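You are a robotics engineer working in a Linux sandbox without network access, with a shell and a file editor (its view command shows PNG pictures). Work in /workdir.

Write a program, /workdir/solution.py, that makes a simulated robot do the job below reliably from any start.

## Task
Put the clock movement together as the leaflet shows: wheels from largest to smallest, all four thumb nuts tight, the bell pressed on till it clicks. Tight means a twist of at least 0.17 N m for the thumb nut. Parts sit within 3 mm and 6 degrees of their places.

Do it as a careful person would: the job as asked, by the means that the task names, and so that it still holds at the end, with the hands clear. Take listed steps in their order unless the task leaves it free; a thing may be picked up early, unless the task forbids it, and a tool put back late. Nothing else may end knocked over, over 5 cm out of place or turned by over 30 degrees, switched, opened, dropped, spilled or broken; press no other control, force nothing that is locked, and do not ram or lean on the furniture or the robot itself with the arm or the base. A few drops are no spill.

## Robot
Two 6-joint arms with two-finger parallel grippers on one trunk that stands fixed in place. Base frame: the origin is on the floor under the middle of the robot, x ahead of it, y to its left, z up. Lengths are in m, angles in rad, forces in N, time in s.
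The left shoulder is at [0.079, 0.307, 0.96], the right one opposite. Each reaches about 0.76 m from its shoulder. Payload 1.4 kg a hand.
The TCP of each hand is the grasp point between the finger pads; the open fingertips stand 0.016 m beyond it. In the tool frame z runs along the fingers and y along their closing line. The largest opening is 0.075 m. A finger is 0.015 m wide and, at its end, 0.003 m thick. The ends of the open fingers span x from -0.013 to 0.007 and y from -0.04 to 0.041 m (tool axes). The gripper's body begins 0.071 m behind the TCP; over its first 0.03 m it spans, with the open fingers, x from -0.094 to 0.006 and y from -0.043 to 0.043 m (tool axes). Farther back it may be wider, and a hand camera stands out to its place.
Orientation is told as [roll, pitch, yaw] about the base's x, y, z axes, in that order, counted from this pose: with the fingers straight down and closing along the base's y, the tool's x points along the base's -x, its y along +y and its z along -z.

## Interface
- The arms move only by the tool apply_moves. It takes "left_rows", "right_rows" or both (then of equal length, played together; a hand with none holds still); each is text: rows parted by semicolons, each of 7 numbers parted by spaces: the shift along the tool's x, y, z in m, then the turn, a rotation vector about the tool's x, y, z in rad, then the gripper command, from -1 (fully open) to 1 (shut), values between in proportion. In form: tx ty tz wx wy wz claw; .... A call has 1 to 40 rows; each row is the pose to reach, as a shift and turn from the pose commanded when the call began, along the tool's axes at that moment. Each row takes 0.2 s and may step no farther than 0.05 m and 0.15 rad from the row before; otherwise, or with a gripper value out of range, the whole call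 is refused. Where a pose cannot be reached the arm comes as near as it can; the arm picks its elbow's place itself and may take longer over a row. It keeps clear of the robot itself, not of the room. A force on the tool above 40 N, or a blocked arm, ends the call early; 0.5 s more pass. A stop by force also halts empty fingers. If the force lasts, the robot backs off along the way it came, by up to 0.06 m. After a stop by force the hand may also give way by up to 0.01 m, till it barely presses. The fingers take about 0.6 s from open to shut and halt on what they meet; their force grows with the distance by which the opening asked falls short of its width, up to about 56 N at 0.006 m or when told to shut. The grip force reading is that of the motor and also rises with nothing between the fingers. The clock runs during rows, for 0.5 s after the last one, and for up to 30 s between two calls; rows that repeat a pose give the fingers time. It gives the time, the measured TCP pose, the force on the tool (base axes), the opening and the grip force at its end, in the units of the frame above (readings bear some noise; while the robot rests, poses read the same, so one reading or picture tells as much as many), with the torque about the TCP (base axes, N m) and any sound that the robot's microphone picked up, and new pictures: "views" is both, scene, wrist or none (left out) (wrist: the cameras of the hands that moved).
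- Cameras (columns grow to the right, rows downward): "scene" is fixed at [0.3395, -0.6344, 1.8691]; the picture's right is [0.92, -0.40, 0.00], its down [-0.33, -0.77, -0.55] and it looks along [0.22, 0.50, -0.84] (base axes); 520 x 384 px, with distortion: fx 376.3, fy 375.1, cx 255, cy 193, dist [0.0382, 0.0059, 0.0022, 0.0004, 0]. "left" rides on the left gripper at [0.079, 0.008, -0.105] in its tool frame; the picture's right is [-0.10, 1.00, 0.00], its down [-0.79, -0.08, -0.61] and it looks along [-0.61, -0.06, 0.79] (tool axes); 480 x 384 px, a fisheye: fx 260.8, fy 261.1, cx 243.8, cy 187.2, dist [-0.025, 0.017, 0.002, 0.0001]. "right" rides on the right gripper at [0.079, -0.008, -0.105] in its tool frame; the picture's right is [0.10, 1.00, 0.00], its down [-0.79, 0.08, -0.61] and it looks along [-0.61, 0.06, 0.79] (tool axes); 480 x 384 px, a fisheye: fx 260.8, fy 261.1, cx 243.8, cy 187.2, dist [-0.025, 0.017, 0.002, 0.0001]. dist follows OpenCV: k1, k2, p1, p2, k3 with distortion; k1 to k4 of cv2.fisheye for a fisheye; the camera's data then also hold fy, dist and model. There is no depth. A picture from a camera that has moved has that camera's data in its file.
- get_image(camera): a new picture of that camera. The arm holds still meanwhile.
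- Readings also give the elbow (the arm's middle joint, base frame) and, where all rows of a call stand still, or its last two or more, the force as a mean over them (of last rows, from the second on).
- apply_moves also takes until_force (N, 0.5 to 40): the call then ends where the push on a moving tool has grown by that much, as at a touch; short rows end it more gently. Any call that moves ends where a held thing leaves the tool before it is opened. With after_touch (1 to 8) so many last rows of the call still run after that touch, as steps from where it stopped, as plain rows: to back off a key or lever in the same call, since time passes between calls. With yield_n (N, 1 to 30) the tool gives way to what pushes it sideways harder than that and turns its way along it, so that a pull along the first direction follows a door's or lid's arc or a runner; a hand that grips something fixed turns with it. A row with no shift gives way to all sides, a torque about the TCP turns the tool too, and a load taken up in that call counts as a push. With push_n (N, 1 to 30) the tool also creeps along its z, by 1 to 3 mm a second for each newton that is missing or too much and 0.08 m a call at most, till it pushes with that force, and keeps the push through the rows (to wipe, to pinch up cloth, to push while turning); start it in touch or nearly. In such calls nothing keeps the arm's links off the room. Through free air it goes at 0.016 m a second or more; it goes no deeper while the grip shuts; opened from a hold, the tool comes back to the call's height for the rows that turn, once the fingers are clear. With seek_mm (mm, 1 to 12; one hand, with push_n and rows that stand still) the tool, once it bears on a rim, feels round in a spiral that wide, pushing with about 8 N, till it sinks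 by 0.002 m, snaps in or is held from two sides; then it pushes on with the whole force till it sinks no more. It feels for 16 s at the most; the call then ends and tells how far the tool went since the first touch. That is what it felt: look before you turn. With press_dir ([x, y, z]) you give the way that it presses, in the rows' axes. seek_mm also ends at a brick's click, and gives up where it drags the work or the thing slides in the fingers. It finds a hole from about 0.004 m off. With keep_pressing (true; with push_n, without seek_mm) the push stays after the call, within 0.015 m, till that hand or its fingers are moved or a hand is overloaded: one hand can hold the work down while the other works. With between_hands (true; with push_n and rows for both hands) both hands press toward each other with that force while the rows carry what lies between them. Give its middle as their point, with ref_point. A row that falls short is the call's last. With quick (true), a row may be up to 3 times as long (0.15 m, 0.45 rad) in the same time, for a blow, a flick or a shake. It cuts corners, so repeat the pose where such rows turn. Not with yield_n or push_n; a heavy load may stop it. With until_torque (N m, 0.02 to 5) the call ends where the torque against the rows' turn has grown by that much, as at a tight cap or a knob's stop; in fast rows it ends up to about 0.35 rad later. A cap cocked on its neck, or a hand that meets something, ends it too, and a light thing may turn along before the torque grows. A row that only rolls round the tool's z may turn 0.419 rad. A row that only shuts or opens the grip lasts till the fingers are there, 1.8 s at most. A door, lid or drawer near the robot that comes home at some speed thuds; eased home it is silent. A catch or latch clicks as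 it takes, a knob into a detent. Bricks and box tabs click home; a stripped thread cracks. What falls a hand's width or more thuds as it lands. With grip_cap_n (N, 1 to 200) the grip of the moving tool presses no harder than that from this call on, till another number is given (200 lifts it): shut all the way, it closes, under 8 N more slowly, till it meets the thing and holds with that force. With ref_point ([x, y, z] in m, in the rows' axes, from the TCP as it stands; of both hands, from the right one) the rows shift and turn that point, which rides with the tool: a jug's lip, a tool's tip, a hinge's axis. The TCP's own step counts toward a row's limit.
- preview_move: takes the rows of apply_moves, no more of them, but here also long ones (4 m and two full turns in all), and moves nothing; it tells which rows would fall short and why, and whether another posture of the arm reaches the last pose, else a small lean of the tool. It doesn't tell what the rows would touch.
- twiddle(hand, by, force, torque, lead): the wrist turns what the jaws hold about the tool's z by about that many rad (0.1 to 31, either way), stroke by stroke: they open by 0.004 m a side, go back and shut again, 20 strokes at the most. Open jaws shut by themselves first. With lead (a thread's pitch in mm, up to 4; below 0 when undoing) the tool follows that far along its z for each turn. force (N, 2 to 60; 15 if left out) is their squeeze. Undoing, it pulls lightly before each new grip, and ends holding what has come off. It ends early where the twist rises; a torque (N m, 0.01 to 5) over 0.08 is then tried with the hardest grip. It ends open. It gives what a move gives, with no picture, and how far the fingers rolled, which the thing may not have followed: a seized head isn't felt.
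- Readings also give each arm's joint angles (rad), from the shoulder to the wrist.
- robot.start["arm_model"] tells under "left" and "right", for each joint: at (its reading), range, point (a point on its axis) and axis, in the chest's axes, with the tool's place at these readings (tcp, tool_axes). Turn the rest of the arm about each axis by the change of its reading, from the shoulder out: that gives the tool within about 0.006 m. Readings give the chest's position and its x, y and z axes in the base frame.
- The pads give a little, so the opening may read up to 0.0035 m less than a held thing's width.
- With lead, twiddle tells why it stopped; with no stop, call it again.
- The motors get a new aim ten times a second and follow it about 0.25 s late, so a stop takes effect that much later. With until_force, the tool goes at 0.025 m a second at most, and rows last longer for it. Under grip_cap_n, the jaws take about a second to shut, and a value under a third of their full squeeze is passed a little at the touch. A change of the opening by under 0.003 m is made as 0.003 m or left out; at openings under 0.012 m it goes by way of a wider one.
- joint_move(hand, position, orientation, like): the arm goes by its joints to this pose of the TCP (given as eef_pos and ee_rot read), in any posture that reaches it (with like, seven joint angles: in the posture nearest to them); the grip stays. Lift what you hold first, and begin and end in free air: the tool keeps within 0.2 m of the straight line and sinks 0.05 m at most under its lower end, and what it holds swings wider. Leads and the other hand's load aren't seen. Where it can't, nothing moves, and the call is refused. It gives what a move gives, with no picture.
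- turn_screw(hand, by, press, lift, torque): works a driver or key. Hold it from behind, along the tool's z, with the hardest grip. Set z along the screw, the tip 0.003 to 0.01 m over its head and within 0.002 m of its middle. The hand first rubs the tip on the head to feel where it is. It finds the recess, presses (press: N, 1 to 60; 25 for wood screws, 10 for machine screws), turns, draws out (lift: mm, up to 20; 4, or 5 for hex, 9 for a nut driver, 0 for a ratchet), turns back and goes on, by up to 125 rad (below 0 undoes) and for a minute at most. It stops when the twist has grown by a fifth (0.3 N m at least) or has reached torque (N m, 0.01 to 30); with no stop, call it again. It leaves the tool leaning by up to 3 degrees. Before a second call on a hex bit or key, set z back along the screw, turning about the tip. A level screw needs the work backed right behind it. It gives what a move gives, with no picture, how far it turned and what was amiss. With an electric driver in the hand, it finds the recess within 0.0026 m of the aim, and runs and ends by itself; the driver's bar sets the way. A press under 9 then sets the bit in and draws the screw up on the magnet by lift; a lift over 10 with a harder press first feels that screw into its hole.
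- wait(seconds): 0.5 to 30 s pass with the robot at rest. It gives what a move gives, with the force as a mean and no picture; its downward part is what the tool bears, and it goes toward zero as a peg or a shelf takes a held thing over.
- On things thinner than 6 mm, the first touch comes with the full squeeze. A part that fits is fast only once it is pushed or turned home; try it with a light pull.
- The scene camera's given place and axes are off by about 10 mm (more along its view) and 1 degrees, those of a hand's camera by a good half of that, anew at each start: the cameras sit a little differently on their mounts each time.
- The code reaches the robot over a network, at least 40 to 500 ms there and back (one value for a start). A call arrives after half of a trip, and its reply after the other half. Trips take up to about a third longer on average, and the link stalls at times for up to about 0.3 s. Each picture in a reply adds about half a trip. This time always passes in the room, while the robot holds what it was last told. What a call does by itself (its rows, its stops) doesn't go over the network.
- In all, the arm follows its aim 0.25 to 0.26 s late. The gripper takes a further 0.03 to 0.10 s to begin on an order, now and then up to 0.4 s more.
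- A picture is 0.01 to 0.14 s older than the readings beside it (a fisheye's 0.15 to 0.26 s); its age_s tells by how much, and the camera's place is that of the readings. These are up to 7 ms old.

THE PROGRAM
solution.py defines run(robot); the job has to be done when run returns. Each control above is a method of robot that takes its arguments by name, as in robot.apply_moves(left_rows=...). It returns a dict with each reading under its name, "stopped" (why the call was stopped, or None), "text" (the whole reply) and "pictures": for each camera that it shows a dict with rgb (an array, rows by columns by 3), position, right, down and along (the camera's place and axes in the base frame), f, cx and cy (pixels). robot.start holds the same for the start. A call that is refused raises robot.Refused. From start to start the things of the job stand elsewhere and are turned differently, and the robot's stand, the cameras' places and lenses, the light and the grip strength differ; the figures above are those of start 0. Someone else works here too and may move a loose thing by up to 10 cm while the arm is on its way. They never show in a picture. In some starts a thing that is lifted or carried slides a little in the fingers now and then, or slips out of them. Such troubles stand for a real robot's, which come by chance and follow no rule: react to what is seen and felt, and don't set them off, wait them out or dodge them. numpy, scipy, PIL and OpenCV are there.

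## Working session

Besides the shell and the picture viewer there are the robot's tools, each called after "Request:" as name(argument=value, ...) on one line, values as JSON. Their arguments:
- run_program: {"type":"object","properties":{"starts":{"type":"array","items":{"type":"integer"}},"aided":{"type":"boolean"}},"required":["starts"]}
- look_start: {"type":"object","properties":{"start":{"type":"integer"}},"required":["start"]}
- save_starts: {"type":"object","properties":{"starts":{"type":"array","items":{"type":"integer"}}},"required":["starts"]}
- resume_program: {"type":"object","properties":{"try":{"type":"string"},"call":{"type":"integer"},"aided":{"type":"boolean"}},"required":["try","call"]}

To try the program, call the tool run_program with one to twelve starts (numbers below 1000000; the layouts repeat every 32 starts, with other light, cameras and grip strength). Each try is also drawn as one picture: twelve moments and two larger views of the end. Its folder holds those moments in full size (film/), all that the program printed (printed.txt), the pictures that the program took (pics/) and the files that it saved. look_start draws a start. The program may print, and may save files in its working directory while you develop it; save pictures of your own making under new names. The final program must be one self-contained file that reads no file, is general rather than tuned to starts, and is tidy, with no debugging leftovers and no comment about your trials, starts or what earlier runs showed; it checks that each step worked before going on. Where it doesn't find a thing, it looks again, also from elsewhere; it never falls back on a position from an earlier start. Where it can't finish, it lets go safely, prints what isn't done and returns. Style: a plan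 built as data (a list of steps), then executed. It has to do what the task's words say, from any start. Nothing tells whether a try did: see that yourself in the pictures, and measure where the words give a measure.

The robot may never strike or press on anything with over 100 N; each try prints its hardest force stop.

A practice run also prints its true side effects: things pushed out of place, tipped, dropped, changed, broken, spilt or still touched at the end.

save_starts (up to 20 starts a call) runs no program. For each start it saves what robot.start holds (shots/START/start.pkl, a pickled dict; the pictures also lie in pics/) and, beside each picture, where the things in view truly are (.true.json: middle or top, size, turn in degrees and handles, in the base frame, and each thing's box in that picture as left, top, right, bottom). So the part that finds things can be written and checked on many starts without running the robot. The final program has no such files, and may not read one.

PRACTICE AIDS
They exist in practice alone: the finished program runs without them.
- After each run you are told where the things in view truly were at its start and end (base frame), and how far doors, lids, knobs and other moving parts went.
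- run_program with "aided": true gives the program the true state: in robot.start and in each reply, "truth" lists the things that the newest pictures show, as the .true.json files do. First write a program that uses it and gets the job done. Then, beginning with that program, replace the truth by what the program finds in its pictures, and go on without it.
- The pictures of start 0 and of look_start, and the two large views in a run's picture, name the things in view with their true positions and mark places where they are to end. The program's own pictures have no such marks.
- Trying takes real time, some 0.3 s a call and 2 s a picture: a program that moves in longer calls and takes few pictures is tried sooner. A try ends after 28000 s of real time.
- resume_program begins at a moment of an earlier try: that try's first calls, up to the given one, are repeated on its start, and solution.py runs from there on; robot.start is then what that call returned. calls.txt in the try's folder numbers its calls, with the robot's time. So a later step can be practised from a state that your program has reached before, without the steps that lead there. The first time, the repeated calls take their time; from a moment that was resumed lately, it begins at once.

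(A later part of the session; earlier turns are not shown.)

```bash
cd /workdir; cat src/20_shapes.py; cat src/80_plan.py
```

```text
# ---------------------------------------------------------------- shapes of the things (mm, from the middle of the foot)

# How the inside of an edge differs from its outside, as weights on the logarithms of red, green and blue.
DARK, SOOT, GREY, BLUE, BRASS, MIRROR, GREEN, COPPER, PALE, ANY = range(10)
TONES = np.array([[-.5, -.4, -.1], [-.9, 0, .25], [-.8, 0, .9], [0, -1, 1], [.2, .7, -.8], [.35, 1.15, -2],
                  [-1, .7, .1], [.4, -.4, -.6], [-.2, .4, .3]], np.float32)


@dataclass
class Edge:
    points: np.ndarray
    along: np.ndarray
    inward: np.ndarray
    tone: int
    weight: float = 1.0
    bulge: float = 0.0
    facing: int = 0
    drop: float = 0.0
    slack: float = 0.3


@dataclass
class Solid:
    """An upright cylinder (depth None) or box."""
    radius: float
    low: float
    high: float
    at: tuple = (0, 0)
    depth: float = None

    def beside(self, points):
        x, y = points[..., 0] / MM - self.at[0], points[..., 1] / MM - self.at[1]
        return (np.hypot(x, y) - self.radius if self.depth is None else np.maximum(abs(x) - self.radius, abs(y) - self.depth)) * MM

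    def distance(self, points):
        """How far the points lie beside it or above it; what is under it can't be reached from above."""
        return np.maximum(self.beside(points), points[..., 2] - self.high * MM)

    def hides(self, eye, points):
        start, way = points / MM - [*self.at, 0], (eye - points) / MM + 1e-9
        ends = [((self.low - start[:, 2]) / way[:, 2], (self.high - start[:, 2]) / way[:, 2])]
        if self.depth is None:
            a, b = (way[:, :2] ** 2).sum(1), (way[:, :2] * start[:, :2]).sum(1)
            root = np.sqrt(np.maximum(0, b * b - a * ((start[:, :2] ** 2).sum(1) - self.radius ** 2)))
            ends.append(((-b - root) / a, (-b + root) / a))
        else:
            ends += [((-half - start[:, k]) / way[:, k], (half - start[:, k]) / way[:, k])
                     for k, half in enumerate((self.radius, self.depth))]
        enter, leave = np.min(ends, 1).max(0).clip(0), np.max(ends, 1).min(0).clip(None, 1)
        return (leave - enter) * np.linalg.norm(way, axis=1) > 1.0


class Drawers:
    """All that lies behind the plane x = 0, and in front of it: the top board's rim, upright ridges that cover the
    columns of knobs, and the fan beside the chest."""
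    PITCH, KNOB_RADIUS, KNOB_LENGTH, RIM, RIM_LEVEL = 178, 16, 27, 17, 230
    FAN_X, FAN_Y, FAN_Z = -165, -490, 130

    def distance(self, points):
        x, y, z = np.moveaxis(points / MM, -1, 0)
        knobs = np.maximum(abs(wrapped(y, self.PITCH)) - self.KNOB_RADIUS, -x - self.KNOB_LENGTH)
        fan = np.max([self.FAN_X - x, y - self.FAN_Y, self.FAN_Z - z], 0)
        return np.min([-x - self.RIM * (z > self.RIM_LEVEL), knobs, fan], 0) * MM

    def intrusion(self, points):
        """How far the points have to be drawn back to pass along the front."""
        return (points[:, 0] - np.where(points[:, 1] < (self.FAN_Y + 15) * MM, self.FAN_X, -self.KNOB_LENGTH) * MM).max()

    @staticmethod
    def hides(_, points):
        return np.zeros(len(points), bool)


def ring(radius, z, tone, at=(0, 0), weight=1.0, hollow=False, facing=0):
    """A level circle; with facing 1 only the half toward the eye counts, with -1 only the other."""
    count = int(np.clip(radius * 2.4, 8, 40))
    angles = np.arange(count) * 2 * math.pi / count
    out = np.c_[np.cos(angles), np.sin(angles), np.zeros(count)]
    return [Edge(out * radius + [*at, z], np.cross(UP, out) * 2 * math.pi * radius / count, out if hollow else -out, tone, weight,
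                 facing=facing)]


def line(a, b, inward, tone, weight=1.0, bulge=0.0, pitch=6):
    a, b = np.array(a, float), np.array(b, float)
    count = max(1, round(np.linalg.norm(b - a) / pitch))
    points = a + (b - a) * ((np.arange(count) + 0.5) / count)[:, None]
    return [Edge(points, np.tile((b - a) / count, (count, 1)), np.tile(inward, (count, 1)), tone, weight, bulge)]


def oblong(half_x, half_y, z, tone, at=(0, 0), hollow=False, drop=0.0, slack=0.3):
    """A level rectangle; where its side face shows, the outline lies lower by the drop."""
    corners = np.array([[1, 1, 0], [-1, 1, 0], [-1, -1, 0], [1, -1, 0]]) * [half_x, half_y, 0] + [*at, z]
    sides = []
    for a, b in zip(corners, np.roll(corners, -1, 0)):
        way = unit(b - a)
        sides += line(a + 2 * way, b - 2 * way, np.cross(UP, way) * (-1 if hollow else 1), tone)
    return [Edge(*(np.vstack([getattr(side, name) for side in sides]) for name in ('points', 'along', 'inward')), tone, drop=drop, slack=slack)]


def rod(radius, low, high, tone, at=(0, 0), weight=1.0):
    """The two outlines of an upright cylinder; where they lie depends on the view."""
    left, right = (line((*at, low), (*at, high), np.array([side, 0, 0]), tone, pitch=4.5)[0] for side in (1, -1))
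    return [Edge(*(np.vstack([getattr(left, name), getattr(right, name)]) for name in ('points', 'along', 'inward')),
                 tone, weight, radius)]


def ball(radius, z, tone, at=(0, 0), weight=1.0):
    """The outline of a ball: a circle that faces the eye."""
    edge = ring(radius, z, tone)[0]
    return [Edge(np.tile([*at, z], (len(edge.points), 1)), edge.along, edge.inward, tone, weight, -radius)]


class Shape:
    """A fit counts if the share of the edges is in view, within the range, and if it reaches the score it needs."""

    def __init__(self, edges, solids, round_=True, needs=0.47, share=0.25, range_=None):
        self.edges, self.solids, self.round, self.needs, self.share = edges, solids, round_, needs, share
        self.small, self.range = round_, range_ or (0.36 if round_ else 0.45)
        self.points, self.along = (np.vstack([getattr(edge, name) for edge in edges]) * MM for name in ('points', 'along'))
        self.inward = np.vstack([edge.inward for edge in edges]).astype(float)
        self.group = np.concatenate([[k] * len(edge.points) for k, edge in enumerate(edges)])
        self.tone, self.weight, self.bulge, self.facing, self.drop = (
            np.array([getattr(edge, name) for edge in edges])[self.group] for name in ('tone', 'weight', 'bulge', 'facing', 'drop'))

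    def seen_from(self, eye):
        """Points on the edges, the ways along and inward from them, and which of them are hidden by the thing itself."""
        along, inward = self.along.copy(), self.inward.copy()
        view = unit(eye - self.points)
        side = unit(np.cross(UP, view))
        over = np.cross(view, side)
        curved, balls = self.bulge != 0, self.bulge < 0
        inward[curved] = (side * inward[:, :1] + over * inward[:, 1:2])[curved]
        along[balls] = (side * along[:, :1] + over * along[:, 1:2])[balls]
        away = (inward * view).sum(1)
        points = self.points - (inward * abs(self.bulge)[:, None] + UP * (self.drop * (away < 0))[:, None]) * MM
        return points, along, inward, self.hides(eye, points) | (self.facing * away > 0)

    def hides(self, eye, points):
        return np.any([solid.hides(eye, points) for solid in self.solids] + [np.zeros(len(points), bool)], 0)

    def distance(self, points):
        return np.min([solid.distance(points) for solid in self.solids], 0)


@dataclass
class Turned:
    """A round part as it shows from any side: drums (radius, low, high), by the first of which it is taken when it lies,
    and the tilts (degrees) at which it can come to rest."""
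    drums: list
    rests: tuple
    bore: float = 2.0
    outline: list = None

    @property
    def shape(self):
        edges = self.outline or [edge for radius, low, high in self.drums
                                 for edge in rod(radius, low, high, ANY) + ring(radius - 0.3, low, ANY) + ring(radius - 0.3, high, ANY)]
        ends = min(drum[1] for drum in self.drums), max(drum[2] for drum in self.drums)
        bores = [edge for z in ends if self.bore for edge in ring(self.bore, z, DARK, weight=2)]
        return Shape(edges + bores, [Solid(radius - 0.9, low + 0.2, high - 0.2) for radius, low, high in self.drums])


class Fallen(Shape):
    """A round part tilted toward x. Its frame lies on the ground, under the spot at which it is taken."""

    def __init__(self, turned, tilt):
        self.standing, self.tilt = turned.shape, tilt
        super().__init__(self.standing.edges, [], False, 0.5, range_=0.4)
        middle, self.width = np.mean(turned.drums[0][1:]), 2 * turned.drums[0][0] * MM
        self.spot = max((middle - z) * math.cos(tilt) + radius * abs(math.sin(tilt))
                        for radius, *ends in turned.drums for z in ends) * MM
        self.lie = pose(UP * self.spot, spin((0, tilt, 0))) @ pose(-UP * middle * MM)
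        self.small, self.points = True, carried(self.lie, self.points)
        self.solids = [Solid(np.hypot(*self.points[:, :2].T).max() / MM, 0, self.points[:, 2].max() / MM)]

    def seen_from(self, eye):
        points, along, inward, hidden = self.standing.seen_from(carried(inverse(self.lie), eye))
        return carried(self.lie, points), along @ self.lie[:3, :3].T, inward @ self.lie[:3, :3].T, hidden

    def hides(self, eye, points):
        return self.standing.hides(carried(inverse(self.lie), eye), carried(inverse(self.lie), points))


PLATE_TOP, PIN_TOP, STUD_TOP = 31, 65, 87
WHEEL_HEIGHT, HUB_RADIUS, PILLAR_HEIGHT, NUT_HEIGHT, NUT_RADIUS = 40, 7.1, 42, 14, 12.6
FRONT_SHEET, POST_TOP, POST_RADIUS, POST_PIN_TOP, BELL_HEIGHT = 3, 23, 6.5, 33, 28
FRONT_SEAT, FRONT_TOP, THREAD_START, BELL_SEAT = 73, 76, 82, 85
BAIZE, REST_HEIGHT = 8, 10
STUDS = [(60, 39.4), (-60, 39.4), (-60, -39.4), (60, -39.4)]
PINS = [(-35.9, -2), (-4.35, 10.6), (18.25, -9.7), (39.05, 6.5)]
WHEEL_PEGS = [(-28.1, 30.4), (-105.2, 30.4), (44.8, 30.4), (107.9, 30.4)]
PILLAR_PEGS = [(-85.1, -37.6), (-29.1, -37.6), (26.9, -37.6), (82.9, -37.6)]


def wheel(radius, z, tone, edges=(), solids=()):
    top = ring(HUB_RADIUS, WHEEL_HEIGHT, GREY) + ring(1.6, WHEEL_HEIGHT, DARK, weight=3)
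    return Shape(top + ring(radius, z, tone) + list(edges),
                 [Solid(HUB_RADIUS - 1.2, 0, WHEEL_HEIGHT - 0.2), Solid(radius - 1, z - 3, z - 0.3), *solids])


def label(y, z):
    """A drawer's label, on the plane x = 0."""
    edge, stand = oblong(10, 15, 0, PALE)[0], np.array([[0, 0, 1], [0, 1, 0], [1, 0, 0]])
    return Edge(edge.points @ stand + [0, y, z], edge.along @ stand, edge.inward @ stand, PALE)


def sheet(z):
    """The outlines of the front plate and of its two windows. The glint on their bevels shifts them in a picture."""
    windows = [edge for x in (-32.3, 32.3) for edge in oblong(24.7, 28.2, z - 0.5, MIRROR, (x, 0), True, 2.2, 0.8)]
    return oblong(72.5, 51.4, z - 0.5, MIRROR, drop=2.2, slack=0.8) + windows


def stacked(shape, x, y, z):
    return [Solid(part.radius, part.low + z, part.high + z, (part.at[0] + x, part.at[1] + y), part.depth) for part in shape.solids]


FOOT = ring(6.4, 1.6, DARK, facing=1)
BACK_PLATE = Shape(
    oblong(72.3, 51.5, PLATE_TOP, BRASS)
    + [edge for at in STUDS for edge in rod(3.2, 75, 84, GREY, at, 1.5) + ring(3.05, 74.2, GREY, at, 0.7, facing=1)
       + ring(2.6, 87.3, GREY, at, 0.7, facing=-1) + rod(2.5, PLATE_TOP + 2, 72, ANY, at, 0.2)]
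    + [edge for at in PINS for edge in ball(2.05, 65.1, GREY, at, 1.2)],
    [Solid(82, 0, 24, depth=60), Solid(71.8, 0, PLATE_TOP - 0.3, depth=51)]
    + [Solid(2.2, 0, STUD_TOP, at) for at in STUDS] + [Solid(1.2, 0, PIN_TOP - 2, at) for at in PINS], False)
FRONT_PLATE = Shape(
    sheet(FRONT_SHEET) + [edge for at in STUDS for edge in ring(2.9, FRONT_SHEET, DARK, at)]
    + rod(POST_RADIUS, FRONT_SHEET + 2, POST_TOP - 1, ANY, weight=0.4) + ball(2.5, 31.9, GREY),
    [Solid(71.5, 0, FRONT_SHEET - 0.3, (0, y), 11) for y in (-39.7, 39.7)]
    + [Solid(6.5, 0, FRONT_SHEET - 0.3, (x, 0), 28) for x in (-65, 0, 65)]
    + [Solid(POST_RADIUS - 0.5, 0, POST_TOP), Solid(1.8, 0, POST_PIN_TOP - 3)], False)
TRAY = Shape(oblong(123.1, 54.7, BAIZE, GREEN), [Solid(130, 0, BAIZE - 0.3, depth=62)], False, 0.6)
REST = Shape([edge for x in (-35, 35) for edge in oblong(5, 56, REST_HEIGHT, PALE, (x, 0), drop=REST_HEIGHT)],
             [Solid(4.5, 0, REST_HEIGHT - 0.3, (x, 0), 56) for x in (-35, 35)] + [Solid(30, 0, 5, depth=6)], False)
CHEST = Shape([label(y, z) for y in np.arange(-2, 3) * Drawers.PITCH for z in (95, 209)], [Drawers()], False,
              share=0.12, range_=1.0)
WHEELS = [wheel(25.4, 4.6, BRASS, ring(21.7, 17.2, BRASS), [Solid(21.2, 0, 16.9)]),
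          wheel(23, 20.1, BRASS, ring(15.6, 20.1, BRASS, hollow=True)),
          wheel(18.3, 23.1, BRASS, ring(12, 23.1, BRASS, hollow=True) + FOOT),
          wheel(13.2, 27.4, ANY, ring(13.2, 27.4, GREY, weight=0.3) + ring(8.7, 27.4, ANY, hollow=True, weight=0.5) + FOOT)]
PILLAR = Shape(ring(7.8, 42.3, BLUE, facing=-1) + ring(3.25, 41, DARK) + ring(7.6, 0.5, DARK, facing=1)
               + rod(5.7, 10, 14, DARK) + rod(6.6, 19, 23, DARK) + rod(5.7, 28, 32, DARK),
               [Solid(5.3, 0, 40.5), Solid(7.2, 0, 3), Solid(7.2, 38, 40.5)])
NUT = Shape(ring(11.85, NUT_HEIGHT, GREY, facing=-1) + ring(11.85, 12.3, GREY, weight=0.7, facing=1)
            + ring(2.6, NUT_HEIGHT, DARK, weight=2.5), [Solid(NUT_RADIUS - 0.5, 0, NUT_HEIGHT - 0.2)], needs=0.42, range_=0.42)
BELL = Shape(ring(21.8, 0.7, COPPER) + ring(7.5, 25.4, ANY, weight=0.5), [Solid(21, 1, 4), Solid(17, 0, 10), Solid(6, 0, BELL_HEIGHT - 3.5)],
             range_=0.42)
MOVEMENT = Shape(
    oblong(72.3, 51.5, PLATE_TOP, BRASS) + sheet(FRONT_TOP) + ball(2.5, FRONT_SEAT + 31.9, GREY)
    + [edge for at in PINS for edge in ring(HUB_RADIUS, PLATE_TOP + WHEEL_HEIGHT - 0.3, GREY, at)]
    + [edge for at in STUDS for edge in rod(3.2, 78, 85, GREY, at, 1.5) + ring(2.6, 87.3, GREY, at, 0.7, facing=-1)
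       + rod(5.7, 41, 45, BLUE, at) + rod(6.6, 50, 54, BLUE, at) + ring(7.6, 31.5, BLUE, at, facing=1)],
    BACK_PLATE.solids + stacked(FRONT_PLATE, 0, 0, FRONT_SEAT) + [Solid(5.2, PLATE_TOP, FRONT_SEAT, at) for at in STUDS]
    + [solid for shape, at in zip(WHEELS, PINS) for solid in stacked(shape, *at, PLATE_TOP)], False, 0.42)
TURNED = {WHEELS[0]: Turned([(25.2, 1.6, 4.6), (21.7, 4.6, 17.2), (HUB_RADIUS, 17.2, WHEEL_HEIGHT)], (120,)),
          WHEELS[1]: Turned([(22.6, 17.1, 20.1), (6.4, 0, 17.1), (HUB_RADIUS, 20.1, WHEEL_HEIGHT)], (46, 128)),
          WHEELS[2]: Turned([(18, 20.1, 23.1), (6.4, 0, 20.1), (HUB_RADIUS, 23.1, WHEEL_HEIGHT)], (59, 123)),
          WHEELS[3]: Turned([(13.2, 24.4, 27.4), (6.4, 0, 24.4), (HUB_RADIUS, 27.4, WHEEL_HEIGHT)], (74, 116)),
          PILLAR: Turned([(6.1, 6, 36), (7.8, 0, 3), (7.8, 39, PILLAR_HEIGHT)], (90,), 3.2,
                         ring(7.5, 0.3, ANY) + ring(7.5, 41.7, ANY) + rod(7.7, 0, 3, BLUE) + rod(5.8, 5, 17, BLUE)
                         + rod(6.6, 18, 24, BLUE) + rod(5.8, 25, 37, BLUE) + rod(7.7, 39, PILLAR_HEIGHT, BLUE)),
          NUT: Turned([(12.3, 4.5, NUT_HEIGHT), (6.5, 0, 4.5)], (90, 180), 2.6),
          BELL: Turned([(21.6, 0.3, 6), (7, 15, 27)], (125, 180), 0)}


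def bar(half_x, half_y, high, at):
    return np.vstack([oblong(half_x + 3, half_y + 3, z, ANY, at)[0].points for z in (0, high)]) * MM


# Pale bars, whose edges are easily taken for those of a fallen part.
BARS = {REST: [bar(5, 56, REST_HEIGHT, (x, 0)) for x in (-35, 35)] + [bar(30, 6, REST_HEIGHT, (0, 0))],
        TRAY: [bar(130, 3, BAIZE, (0, y)) for y in (-58.5, 58.5)] + [bar(3, 62, BAIZE, (x, 0)) for x in (-127, 127)]}

# A finger's outline in the tool frame, y counted from its pad: the back edge, the end, then the outer edge.
FINGER = np.array([[-62.5, 3, -50], [-9.1, -0.2, 12.4], [5.3, 0.15, 16], [5.4, 2.85, 16], [6.2, 7.5, -12.1], [6.3, 23.4, -50]])
FINGER_PARTS = [np.vstack([FINGER[1:5], [[-30, 1, -12], [6.2, 0, -12]]]),
                np.vstack([FINGER[[0, 4, 5]], [[-30, 1, -12], [6.2, 0, -12], [6.3, 2, -62], [6.3, 24, -62]]])]


@lru_cache
def hand_points(opening):
    """Points on the fingers, on the gripper's body and round the camera, in the tool frame."""
    finger = []
    for z in (16, 12, 8, 4, 0, -5, -10, -16, -23, -31, -40, -50, -60):
        rear, thick = np.interp(z, (-60, 12.4, 16), (-71, -9.1, 3)), np.interp(z, (-60, -50, -12, 16), (24, 23.4, 7.5, 2.9))
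        for part in np.linspace(0, 1, 3 + int((6 - rear) / 5)):
            finger += [(6 + (rear - 6) * part, y, z) for y in (0, thick + (3 - thick) * part)]
    finger = np.array(finger) + [0, opening / MM / 2, 0]
    body = [(x, y, z) for z, count in ((-71, 11), (-115, 5)) for x in np.linspace(-94, 6, count) for y in np.linspace(-43, 43, count)]
    camera = [(x, y, z) for y in np.linspace(-30, 30, 8)
              for x, z in [(x, -89) for x in np.linspace(57, 101, 6)] + [(101, z) for z in (-101, -114, -127)]]
    return np.vstack([finger, finger * [1, -1, 1], body, camera]) * MM


def fingers(opening):
    edges = []
    for side in (1, -1):
        corners = (FINGER + [0, opening / MM / 2, 0]) * [1, side, 1]
        parts = [(0.25, 0.95, (1, side, -1)), (0.1, 0.9, (0, side, -1)), (0.1, 0.9, (-1, 0, -1)),
                 (0.05, 0.95, (0, -side, 0)), (0.05, 0.75, (0, -side, 0))]
        for a, b, (first, last, inward) in zip(corners, corners[1:], parts):
            edges += line(a + (b - a) * first, a + (b - a) * last, unit(np.array(inward, float)), SOOT, pitch=4)
    return Shape(edges, [], False)


# ---------------------------------------------------------------- the plan

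ATTEMPTS = 6


@dataclass
class Step:
    words: str
    action: object
    details: tuple = ()


def fitting(thing, at, seat, top):
    return Fitting(thing, pose(np.array([*at, seat]) * MM), (top - seat) * MM)


def make_plan(job):
    wheels = [fitting(wheel, at, PLATE_TOP, PIN_TOP) for wheel, at in zip(job.wheels, PINS)]
    pillars = [fitting(pillar, at, PLATE_TOP, STUD_TOP) for pillar, at in zip(job.pillars, STUDS)]
    front = fitting(job.front, (0, 0), FRONT_SEAT, STUD_TOP + 0.5)
    nuts = [fitting(nut, at, THREAD_START, STUD_TOP) for nut, at in zip(job.nuts, STUDS)]
    bell = fitting(job.bell, (0, 0), BELL_SEAT, BELL_SEAT + 10)
    return [
        Step('find the parts', job.survey),
        Step('bring the back plate within reach', job.slide_plate, ([*wheels, *pillars, front, *nuts, bell],)),
        Step('share out the pillars and the nuts', job.far_ones_first, (pillars, nuts)),
        *(Step(f'put the {wheel.thing.name} on its pin', job.mount, (wheel,)) for wheel in wheels),
        *(Step(f'put pillar {k} on its stud', job.mount, (pillar,)) for k, pillar in enumerate(pillars, 1)),
        Step('put the front plate on', job.close_movement, (front,)),
        *(Step(f'screw thumb nut {k} tight', job.screw_down, (nut,)) for k, nut in enumerate(nuts, 1)),
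        Step('press the bell on', job.press_home, (bell,)),
        Step('take the hands clear', job.stand_clear),
    ]


def attempt(job, step, tries, troubled=False):
    """Does a step; after trouble it puts things in order and tries again. Tells whether the step worked."""
    for _ in range(tries):
        try:
            if troubled:
                job.recover()
            step.action(*step.details)
            return True
        except (Trouble, job.robot.Refused) as trouble:
            print(f'Trouble with "{step.words}": {trouble}')
            troubled = True
    return False


def run(robot):
    job = Assembler(robot)
    plan = make_plan(job)
    for done, step in enumerate(plan):
        if not attempt(job, step, ATTEMPTS):
            job.missed.clear()
            attempt(job, plan[-1], 3, True)
            print('Not done: ' + '; '.join(step.words for step in plan[done:-1]))
            return
    print('The clock movement is put together.')
```

```bash
cd /workdir; cat src/10_math.py src/30_vision.py
```

```text
"""Puts the clock movement together.

The hand cameras fit outline models of the parts to their pictures. One Kalman filter holds the places of the parts
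together with the errors of the arms' joint readings, so every move is aimed at what was last seen.
"""
import math
from copy import copy
from dataclasses import dataclass, field
from functools import lru_cache
from itertools import groupby, takewhile

import cv2
import numpy as np
from scipy.spatial.transform import Rotation

MM = 0.001
DEG = math.pi / 180
BENCH = 0.76
UP = np.array([0.0, 0.0, 1.0])


class Trouble(Exception):
    """A step did not work."""


# ---------------------------------------------------------------- poses (4 x 4 matrices)

def spin(vector):
    return cv2.Rodrigues(np.asarray(vector, float))[0]


def pose(place=(0, 0, 0), axes=None):
    out = np.eye(4)
    out[:3, 3] = place
    if axes is not None:
        out[:3, :3] = axes
    return out


def upright(x, y, z, yaw=0.0):
    return pose((x, y, z), spin(UP * yaw))


def inverse(a):
    return pose(-a[:3, :3].T @ a[:3, 3], a[:3, :3].T)


def nudged(a, step):
    """The pose after a shift and a turn along its own axes."""
    return a @ pose(step[:3], spin(step[3:]))


def step_between(a, b):
    turn = a[:3, :3].T @ b[:3, :3]
    sine = np.array([turn[2, 1] - turn[1, 2], turn[0, 2] - turn[2, 0], turn[1, 0] - turn[0, 1]]) / 2
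    small = np.trace(turn) > 2.9999
    return np.r_[a[:3, :3].T @ (b[:3, 3] - a[:3, 3]), sine if small else Rotation.from_matrix(turn).as_rotvec()]


def shifted(a, by):
    return pose(a[:3, 3] + by, a[:3, :3])


def carried(a, points):
    return points @ a[:3, :3].T + a[:3, 3]


def yaw_of(a):
    return math.atan2(a[1, 0], a[0, 0])


def wrapped(angle, period=2 * math.pi):
    return (angle + period / 2) % period - period / 2


def unit(vectors):
    return vectors / (np.linalg.norm(vectors, axis=-1, keepdims=True) + 1e-12)


def spread(flat, height, lean, yaw):
    """Standard deviations of a pose, given in mm and degrees."""
    return np.array([flat * MM, flat * MM, height * MM, lean * DEG, lean * DEG, yaw * DEG])


# ---------------------------------------------------------------- the arms' kinematics

DOWN = np.diag([-1.0, 1.0, -1.0])
SHOULDER = {'left': np.array([0.06, 0.3, 0.96]), 'right': np.array([0.06, -0.3, 0.96])}
JOINT_AXES = np.array([[0, 0, 1], [0, 1, 0], [0, 1, 0], [0, 1, 0], [1, 0, 0], [0, 0, 1]], float)
LINKS = np.array([[0.02, 0, 0], [0, 0, 0.264], [-0.06, 0, 0.245], [0, 0, 0.074], [0, 0, 0], [0.044, 0, 0.1663]])
JOINT_LOW = np.array([-2.58, -1.536, 0.035, -1.536, -1.536, -2.059])
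JOINT_HIGH = np.array([2.58, 2.059, 3.054, 1.536, 1.536, 2.059])


def tool_pose(side, joints):
    place, axes = SHOULDER[side], np.eye(3)
    for angle, axis, link in zip(joints, JOINT_AXES, LINKS):
        axes = axes @ spin(axis * angle)
        place = place + axes @ link
    return pose(place, axes)


def joints_for(side, tool):
    """The joint angles for a tool pose, and the length by which the arm could stretch farther."""
    axes = tool[:3, :3]
    wrist = tool[:3, 3] - axes @ LINKS[5] - SHOULDER[side]
    swing = math.atan2(wrist[1], wrist[0])
    local = spin(-UP * swing) @ axes
    pitch = math.atan2(local[0, 2], local[2, 2]) % (2 * math.pi)
    out = math.hypot(wrist[0], wrist[1]) - LINKS[0, 0] - LINKS[3, 2] * math.sin(pitch)
    rise = wrist[2] - LINKS[3, 2] * math.cos(pitch)
    upper, fore, span = LINKS[1, 2], math.hypot(LINKS[2, 0], LINKS[2, 2]), math.hypot(out, rise)
    bend = math.acos(min(1, max(-1, (span ** 2 - upper ** 2 - fore ** 2) / (2 * upper * fore))))
    shoulder = math.atan2(out, rise) - math.atan2(fore * math.sin(bend), upper + fore * math.cos(bend))
    elbow = bend + math.atan2(-LINKS[2, 0], LINKS[2, 2])
    joints = [swing, shoulder, elbow, pitch - shoulder - elbow, -math.asin(min(1, max(-1, local[1, 2]))),
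              math.atan2(local[1, 0], local[1, 1])]
    return np.array(joints), upper + fore - span


def hand_pose(place, heading, tilt):
    """The tool at a place, its fingers closing level and leaning from straight down toward the heading."""
    return pose(place, spin(UP * heading) @ spin((0, -tilt, 0)) @ DOWN)


# ---------------------------------------------------------------- fitting shapes to pictures

@dataclass
class Fit:
    """Where a shape lies in a camera's frame, and what its edges alone tell about a further step from there."""
    pose: np.ndarray
    information: np.ndarray
    pull: np.ndarray
    score: float
    shown: float
    detail: dict = field(default_factory=dict)
    good: bool = False


class Picture:
    EDGE = 0.03

    def __init__(self, data):
        self.focal, self.centre = np.array([data['f'], data['fy']]), np.array([data['cx'], data['cy']])
        self.bend = np.array(data['dist'])
        self.rgb = np.asarray(data['rgb'], np.float32)
        self.size = np.array(self.rgb.shape[1::-1])
        soft = cv2.GaussianBlur(self.rgb, (0, 0), 0.6) + 0.2 * np.median(self.rgb[10:160].mean(2)) + 3
        self.colours = np.log(soft).astype(np.float32)
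        self.blind = np.zeros(self.rgb.shape[:2], np.uint8)
        self.slopes = {}

    def pixels(self, points):
        radius = np.hypot(points[..., 0], points[..., 1]) + 1e-12
        angle = np.arctan2(radius, points[..., 2])
        scale = angle * np.polyval([*self.bend[::-1], 1], angle * angle) / radius
        return points[..., :2] * scale[..., None] * self.focal + self.centre

    def cover(self, points):
        """Marks the hull of these points as hidden."""
        hull = cv2.convexHull(self.pixels(points).clip(-2000, 2000).round().astype(np.int32))
        cv2.fillConvexPoly(self.blind, hull, 1)
        cv2.polylines(self.blind, [hull], True, 1, 4)

    def shows(self, pixels):
        inside = ((pixels > 3) & (pixels < self.size - 4)).all(-1)
        at = (pixels * inside[..., None]).round().astype(int)
        return inside & (self.blind[at[..., 1], at[..., 0]] == 0)

    def slope(self, blur):
        """The gradient of the colours, by rows, columns, direction and colour."""
        if blur not in self.slopes:
            soft = cv2.GaussianBlur(self.colours, (0, 0), blur)
            self.slopes[blur] = np.stack([cv2.Sobel(soft, cv2.CV_32F, *order) for order in ((1, 0), (0, 1))], 2) * (blur + 1) / 16
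        return self.slopes[blur]

    @staticmethod
    def toned(rise, tones):
        signed = (rise * TONES[np.minimum(tones, ANY - 1)]).sum(-1)
        return np.where(tones == ANY, np.linalg.norm(rise, axis=-1) * 0.5, signed)

    def trace(self, shape, at, screens):
        """The shape's edges in the picture: where they are, how they run and how a step of the shape moves them."""
        eye = inverse(at)[:3, 3]
        points, along, inward, hidden = shape.seen_from(eye)
        seen = carried(at, points)
        for other, place in screens:
            local = inverse(place)
            hidden |= other.hides(local[:3, 3], carried(local, seen))
        pixels = self.pixels(seen)
        moves = np.stack([(self.pixels(seen + 1e-5 * axis) - pixels) / 1e-5 for axis in at[:3, :3].T], -1)
        along = np.einsum('nij,nj->ni', moves, along)
        normal = unit(along[:, ::-1] * [1, -1])
        normal *= np.sign(np.einsum('ni,nij,nj->n', normal, moves, inward))[:, None]
        moves = np.concatenate([moves, np.cross(points[:, None], moves)], -1)
        weight = shape.weight * (~hidden & self.shows(pixels)) * np.minimum(1, np.linalg.norm(along, axis=1) / 2 + 0.3)
        return pixels, along, normal, moves, weight

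    def edges_near(self, pixels, along, normal, tones, reach):
        """For each point the way along its normal to the best edge of its tone, and that edge's strength."""
        ways = np.arange(-reach - 1.5, reach + 1.6, 0.5)
        grid = (pixels[:, None, None] + np.linspace(-0.4, 0.4, 5)[:, None, None] * along[:, None, None]
                + ways[:, None] * normal[:, None, None]).reshape(-1, len(ways), 2).astype(np.float32)
        values = cv2.remap(self.colours, grid, None, cv2.INTER_CUBIC, borderMode=cv2.BORDER_REPLICATE)
        values = values.reshape(len(pixels), 5, len(ways), -1).mean(1)
        rise, ways = self.toned(values[:, 4:] - values[:, :-4], tones[:, None]) / 2, ways[2:-2]
        before, here, after = rise[:, :-2], rise[:, 1:-1], rise[:, 2:]
        worth = np.where((here >= before) & (here > after), here, 0).clip(0) * np.exp(-(ways[1:-1] / reach) ** 2)
        best = (np.arange(len(pixels)), worth.argmax(1))
        fine = (before[best] - after[best]) / np.minimum(before[best] - 2 * here[best] + after[best], -1e-6) / 4
        return ways[1:-1][best[1]] + fine.clip(-0.25, 0.25), np.where(worth[best] > 0, here[best], 0)

    def guesses(self, shape, at, covariance, screens):
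        """The steps, among many that the covariance allows, after which the shape lies best on edges."""
        pixels, _, normal, moves, weight = self.trace(shape, at, screens)
        use = np.flatnonzero(weight > 0)
        if len(use) < 6:
            return [np.zeros(6)]
        use = use[::max(1, len(use) // 70)]
        root = np.linalg.cholesky(covariance)
        across = np.einsum('ni,nij->nj', normal[use], moves[use]) @ root
        _, sizes, axes = np.linalg.svd(across / math.sqrt(len(use)), full_matrices=False)
        if sizes[0] < 0.7:
            return [np.zeros(6)]
        blur = 1.0 if sizes[0] < 4 or shape.small else 2.0
        while True:
            ticks = [np.arange(-count, count + 1) * blur / size for size in sizes[:4] for count in [int(3 * size / blur)]]
            if np.prod([len(tick) for tick in ticks]) < 30000:
                break
            blur += 0.5
        tries = np.stack(np.meshgrid(*ticks), -1).reshape(-1, 4)
        tries = tries[(tries ** 2).sum(1) < 11]
        steps = tries @ axes[:4] @ root.T
        where = (pixels[use] + np.einsum('nij,kj->kni', moves[use], steps)).round().astype(int).clip(0, self.size - 1)
        rise = np.einsum('knic,ni->knc', self.slope(blur)[where[..., 1], where[..., 0]], normal[use].astype(np.float32))
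        strength = self.toned(rise, shape.tone[use]).clip(0) * (self.blind[where[..., 1], where[..., 0]] == 0)
        scores = (strength / (strength + 1.5 * self.EDGE)) @ weight[use] / weight[use].sum() - 0.004 * (tries ** 2).sum(1)
        found = []
        while len(found) < 4 and scores.max() > (0.75 * found[0][0] if found else -1):
            best = scores.argmax()
            found.append((scores[best], steps[best]))
            scores[np.linalg.norm((tries - tries[best]) * sizes[:4], axis=1) < 2.5 * blur] = -2
        return [step for _, step in found]

    def refine(self, shape, expected, covariance, step, screens, reaches):
        groups = np.eye(len(shape.edges))[shape.group]
        belief = np.diag(np.r_[np.zeros(6), [edge.slack ** -2 for edge in shape.edges]])
        prior = np.linalg.inv(covariance)
        for reach in reaches:
            at = nudged(expected, step)
            pixels, along, normal, moves, weight = self.trace(shape, at, screens)
            way, strength = self.edges_near(pixels, along, normal, shape.tone, reach)
            sure = strength ** 2 / (strength ** 2 + self.EDGE ** 2)
            rows = np.hstack([np.einsum('ni,nij->nj', normal, moves), groups])
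            miss = way
            for _ in range(3):
                trust = 2.5 * weight * sure / (1 + (miss / (reach / 3)) ** 2)
                information, pull = rows.T @ (rows * trust[:, None]) + belief, rows.T @ (trust * way)
                whole = information.copy()
                whole[:6, :6] += prior
                change = np.linalg.solve(whole, pull - np.r_[prior @ step, np.zeros(len(shape.edges))])
                miss = way - rows @ change
            step = step + change[:6]
        coupling = information[:6, 6:] @ np.linalg.inv(information[6:, 6:])
        agrees = sure * np.exp(-(miss / 1.0) ** 2)
        return Fit(at, information[:6, :6] - coupling @ information[6:, :6], pull[:6] - coupling @ pull[6:],
                   (agrees @ weight) / (weight.sum() + 2), weight.sum() / shape.weight.sum(),
                   dict(pixels=pixels, normal=normal, moves=moves, weight=weight, way=way, trust=trust, agrees=agrees,
                        surprise=step @ prior @ step))

    def fit(self, shape, expected, covariance, screens=()):
        covariance = covariance + np.eye(6) * 1e-10
        reaches = (3, 2, 2) if shape.small else (6, 4, 3, 2, 2)
        fits = [self.refine(shape, expected, covariance, step, screens, reaches)
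                for step in self.guesses(shape, expected, covariance, screens)]
        return max(fits, key=lambda fit: fit.score - 0.004 * fit.detail['surprise'])

    def level_edges(self, camera, grid, tone):
        """On a level grid of points: the way in which the tone rises, of length near 1 at an edge, and what is in view."""
        pixels = self.pixels(carried(inverse(camera), grid)).astype(np.float32)
        shown = self.shows(pixels).astype(np.float32)
        level = cv2.GaussianBlur(cv2.remap(self.colours, pixels, None, cv2.INTER_LINEAR) @ TONES[tone], (0, 0), 0.8)
        rise = np.dstack(np.gradient(level))
        return np.dstack([rise / (np.linalg.norm(rise, axis=2, keepdims=True) + self.EDGE), np.ones_like(shown)]) * shown[..., None]

    def knots(self, camera, grid):
        """On a grid of points: how strongly edges of all directions crowd round each, and which of them are in view."""
        pixels = self.pixels(carried(inverse(camera), grid)).astype(np.float32)
        shown = self.shows(pixels) & (np.linalg.norm(grid - camera[:3, 3], axis=2) < 0.4)
        level = cv2.remap(cv2.GaussianBlur(self.colours, (0, 0), 0.8), pixels, None, cv2.INTER_LINEAR)
        rows, columns = np.gradient(level, axis=(0, 1))
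        weight = cv2.erode(shown.astype(np.float32), None) / ((rows ** 2 + columns ** 2).sum(2) + (5 * self.EDGE) ** 2)
        a, b, c = (cv2.GaussianBlur(product.sum(2) * weight, (0, 0), 3.5) for product in (rows ** 2, rows * columns, columns ** 2))
        return (a + c - np.hypot(a - c, 2 * b)) * shown, shown

    def scan(self, camera, shape, middle, reach, count):
        """Upright poses round a middle at which the shape's level edges lie best on edges, each with its score."""
        pitch = (1.5 if shape.round else 3.5) * MM
        use = np.flatnonzero((shape.bulge == 0) & (shape.tone != ANY) & (shape.facing == 0))
        border, size = int(np.linalg.norm(shape.points[use, :2], axis=1).max() / pitch) + 2, int(reach / pitch)
        ticks = np.arange(-size - border, size + border + 1) * pitch
        grid = np.dstack([*np.meshgrid(ticks, ticks, indexing='ij'), np.zeros((len(ticks),) * 2)]) + middle
        kinds = list(zip(shape.points[use, 2], shape.tone[use]))
        edges = {(z, tone): self.level_edges(camera, grid + UP * z, tone).astype(np.float32) for z, tone in set(kinds)}
        yaws, scores = [0.0] if shape.round else np.arange(0, math.pi, 3 * pitch / (border * pitch) / 2), []
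        for yaw in yaws:
            cells, inward = (shape.points[use] @ spin(UP * yaw).T / pitch).round().astype(int) + border, shape.inward[use] @ spin(UP * yaw).T
            total = np.zeros((2 * size + 1, 2 * size + 1, 2), np.float32)
            for kind, (row, column, _), way, weight in zip(kinds, cells, inward, shape.weight[use]):
                total += cv2.transform(edges[kind][row:row + len(total), column:column + len(total)],
                                       weight * np.array([[way[0], way[1], 0], [0, 0, 1]]))
            scores.append(total[..., 0] / np.maximum(total[..., 1], 0.75 * shape.weight[use].sum()))
        best, turn, found = np.max(scores, 0), np.argmax(scores, 0), []
        for _ in range(count):
            row, column = np.unravel_index(best.argmax(), best.shape)
            found.append((best[row, column], upright(*grid[row + border, column + border], yaws[turn[row, column]])))
            cv2.circle(best, (int(column), int(row)), 6, -1, -1)
        return found
```

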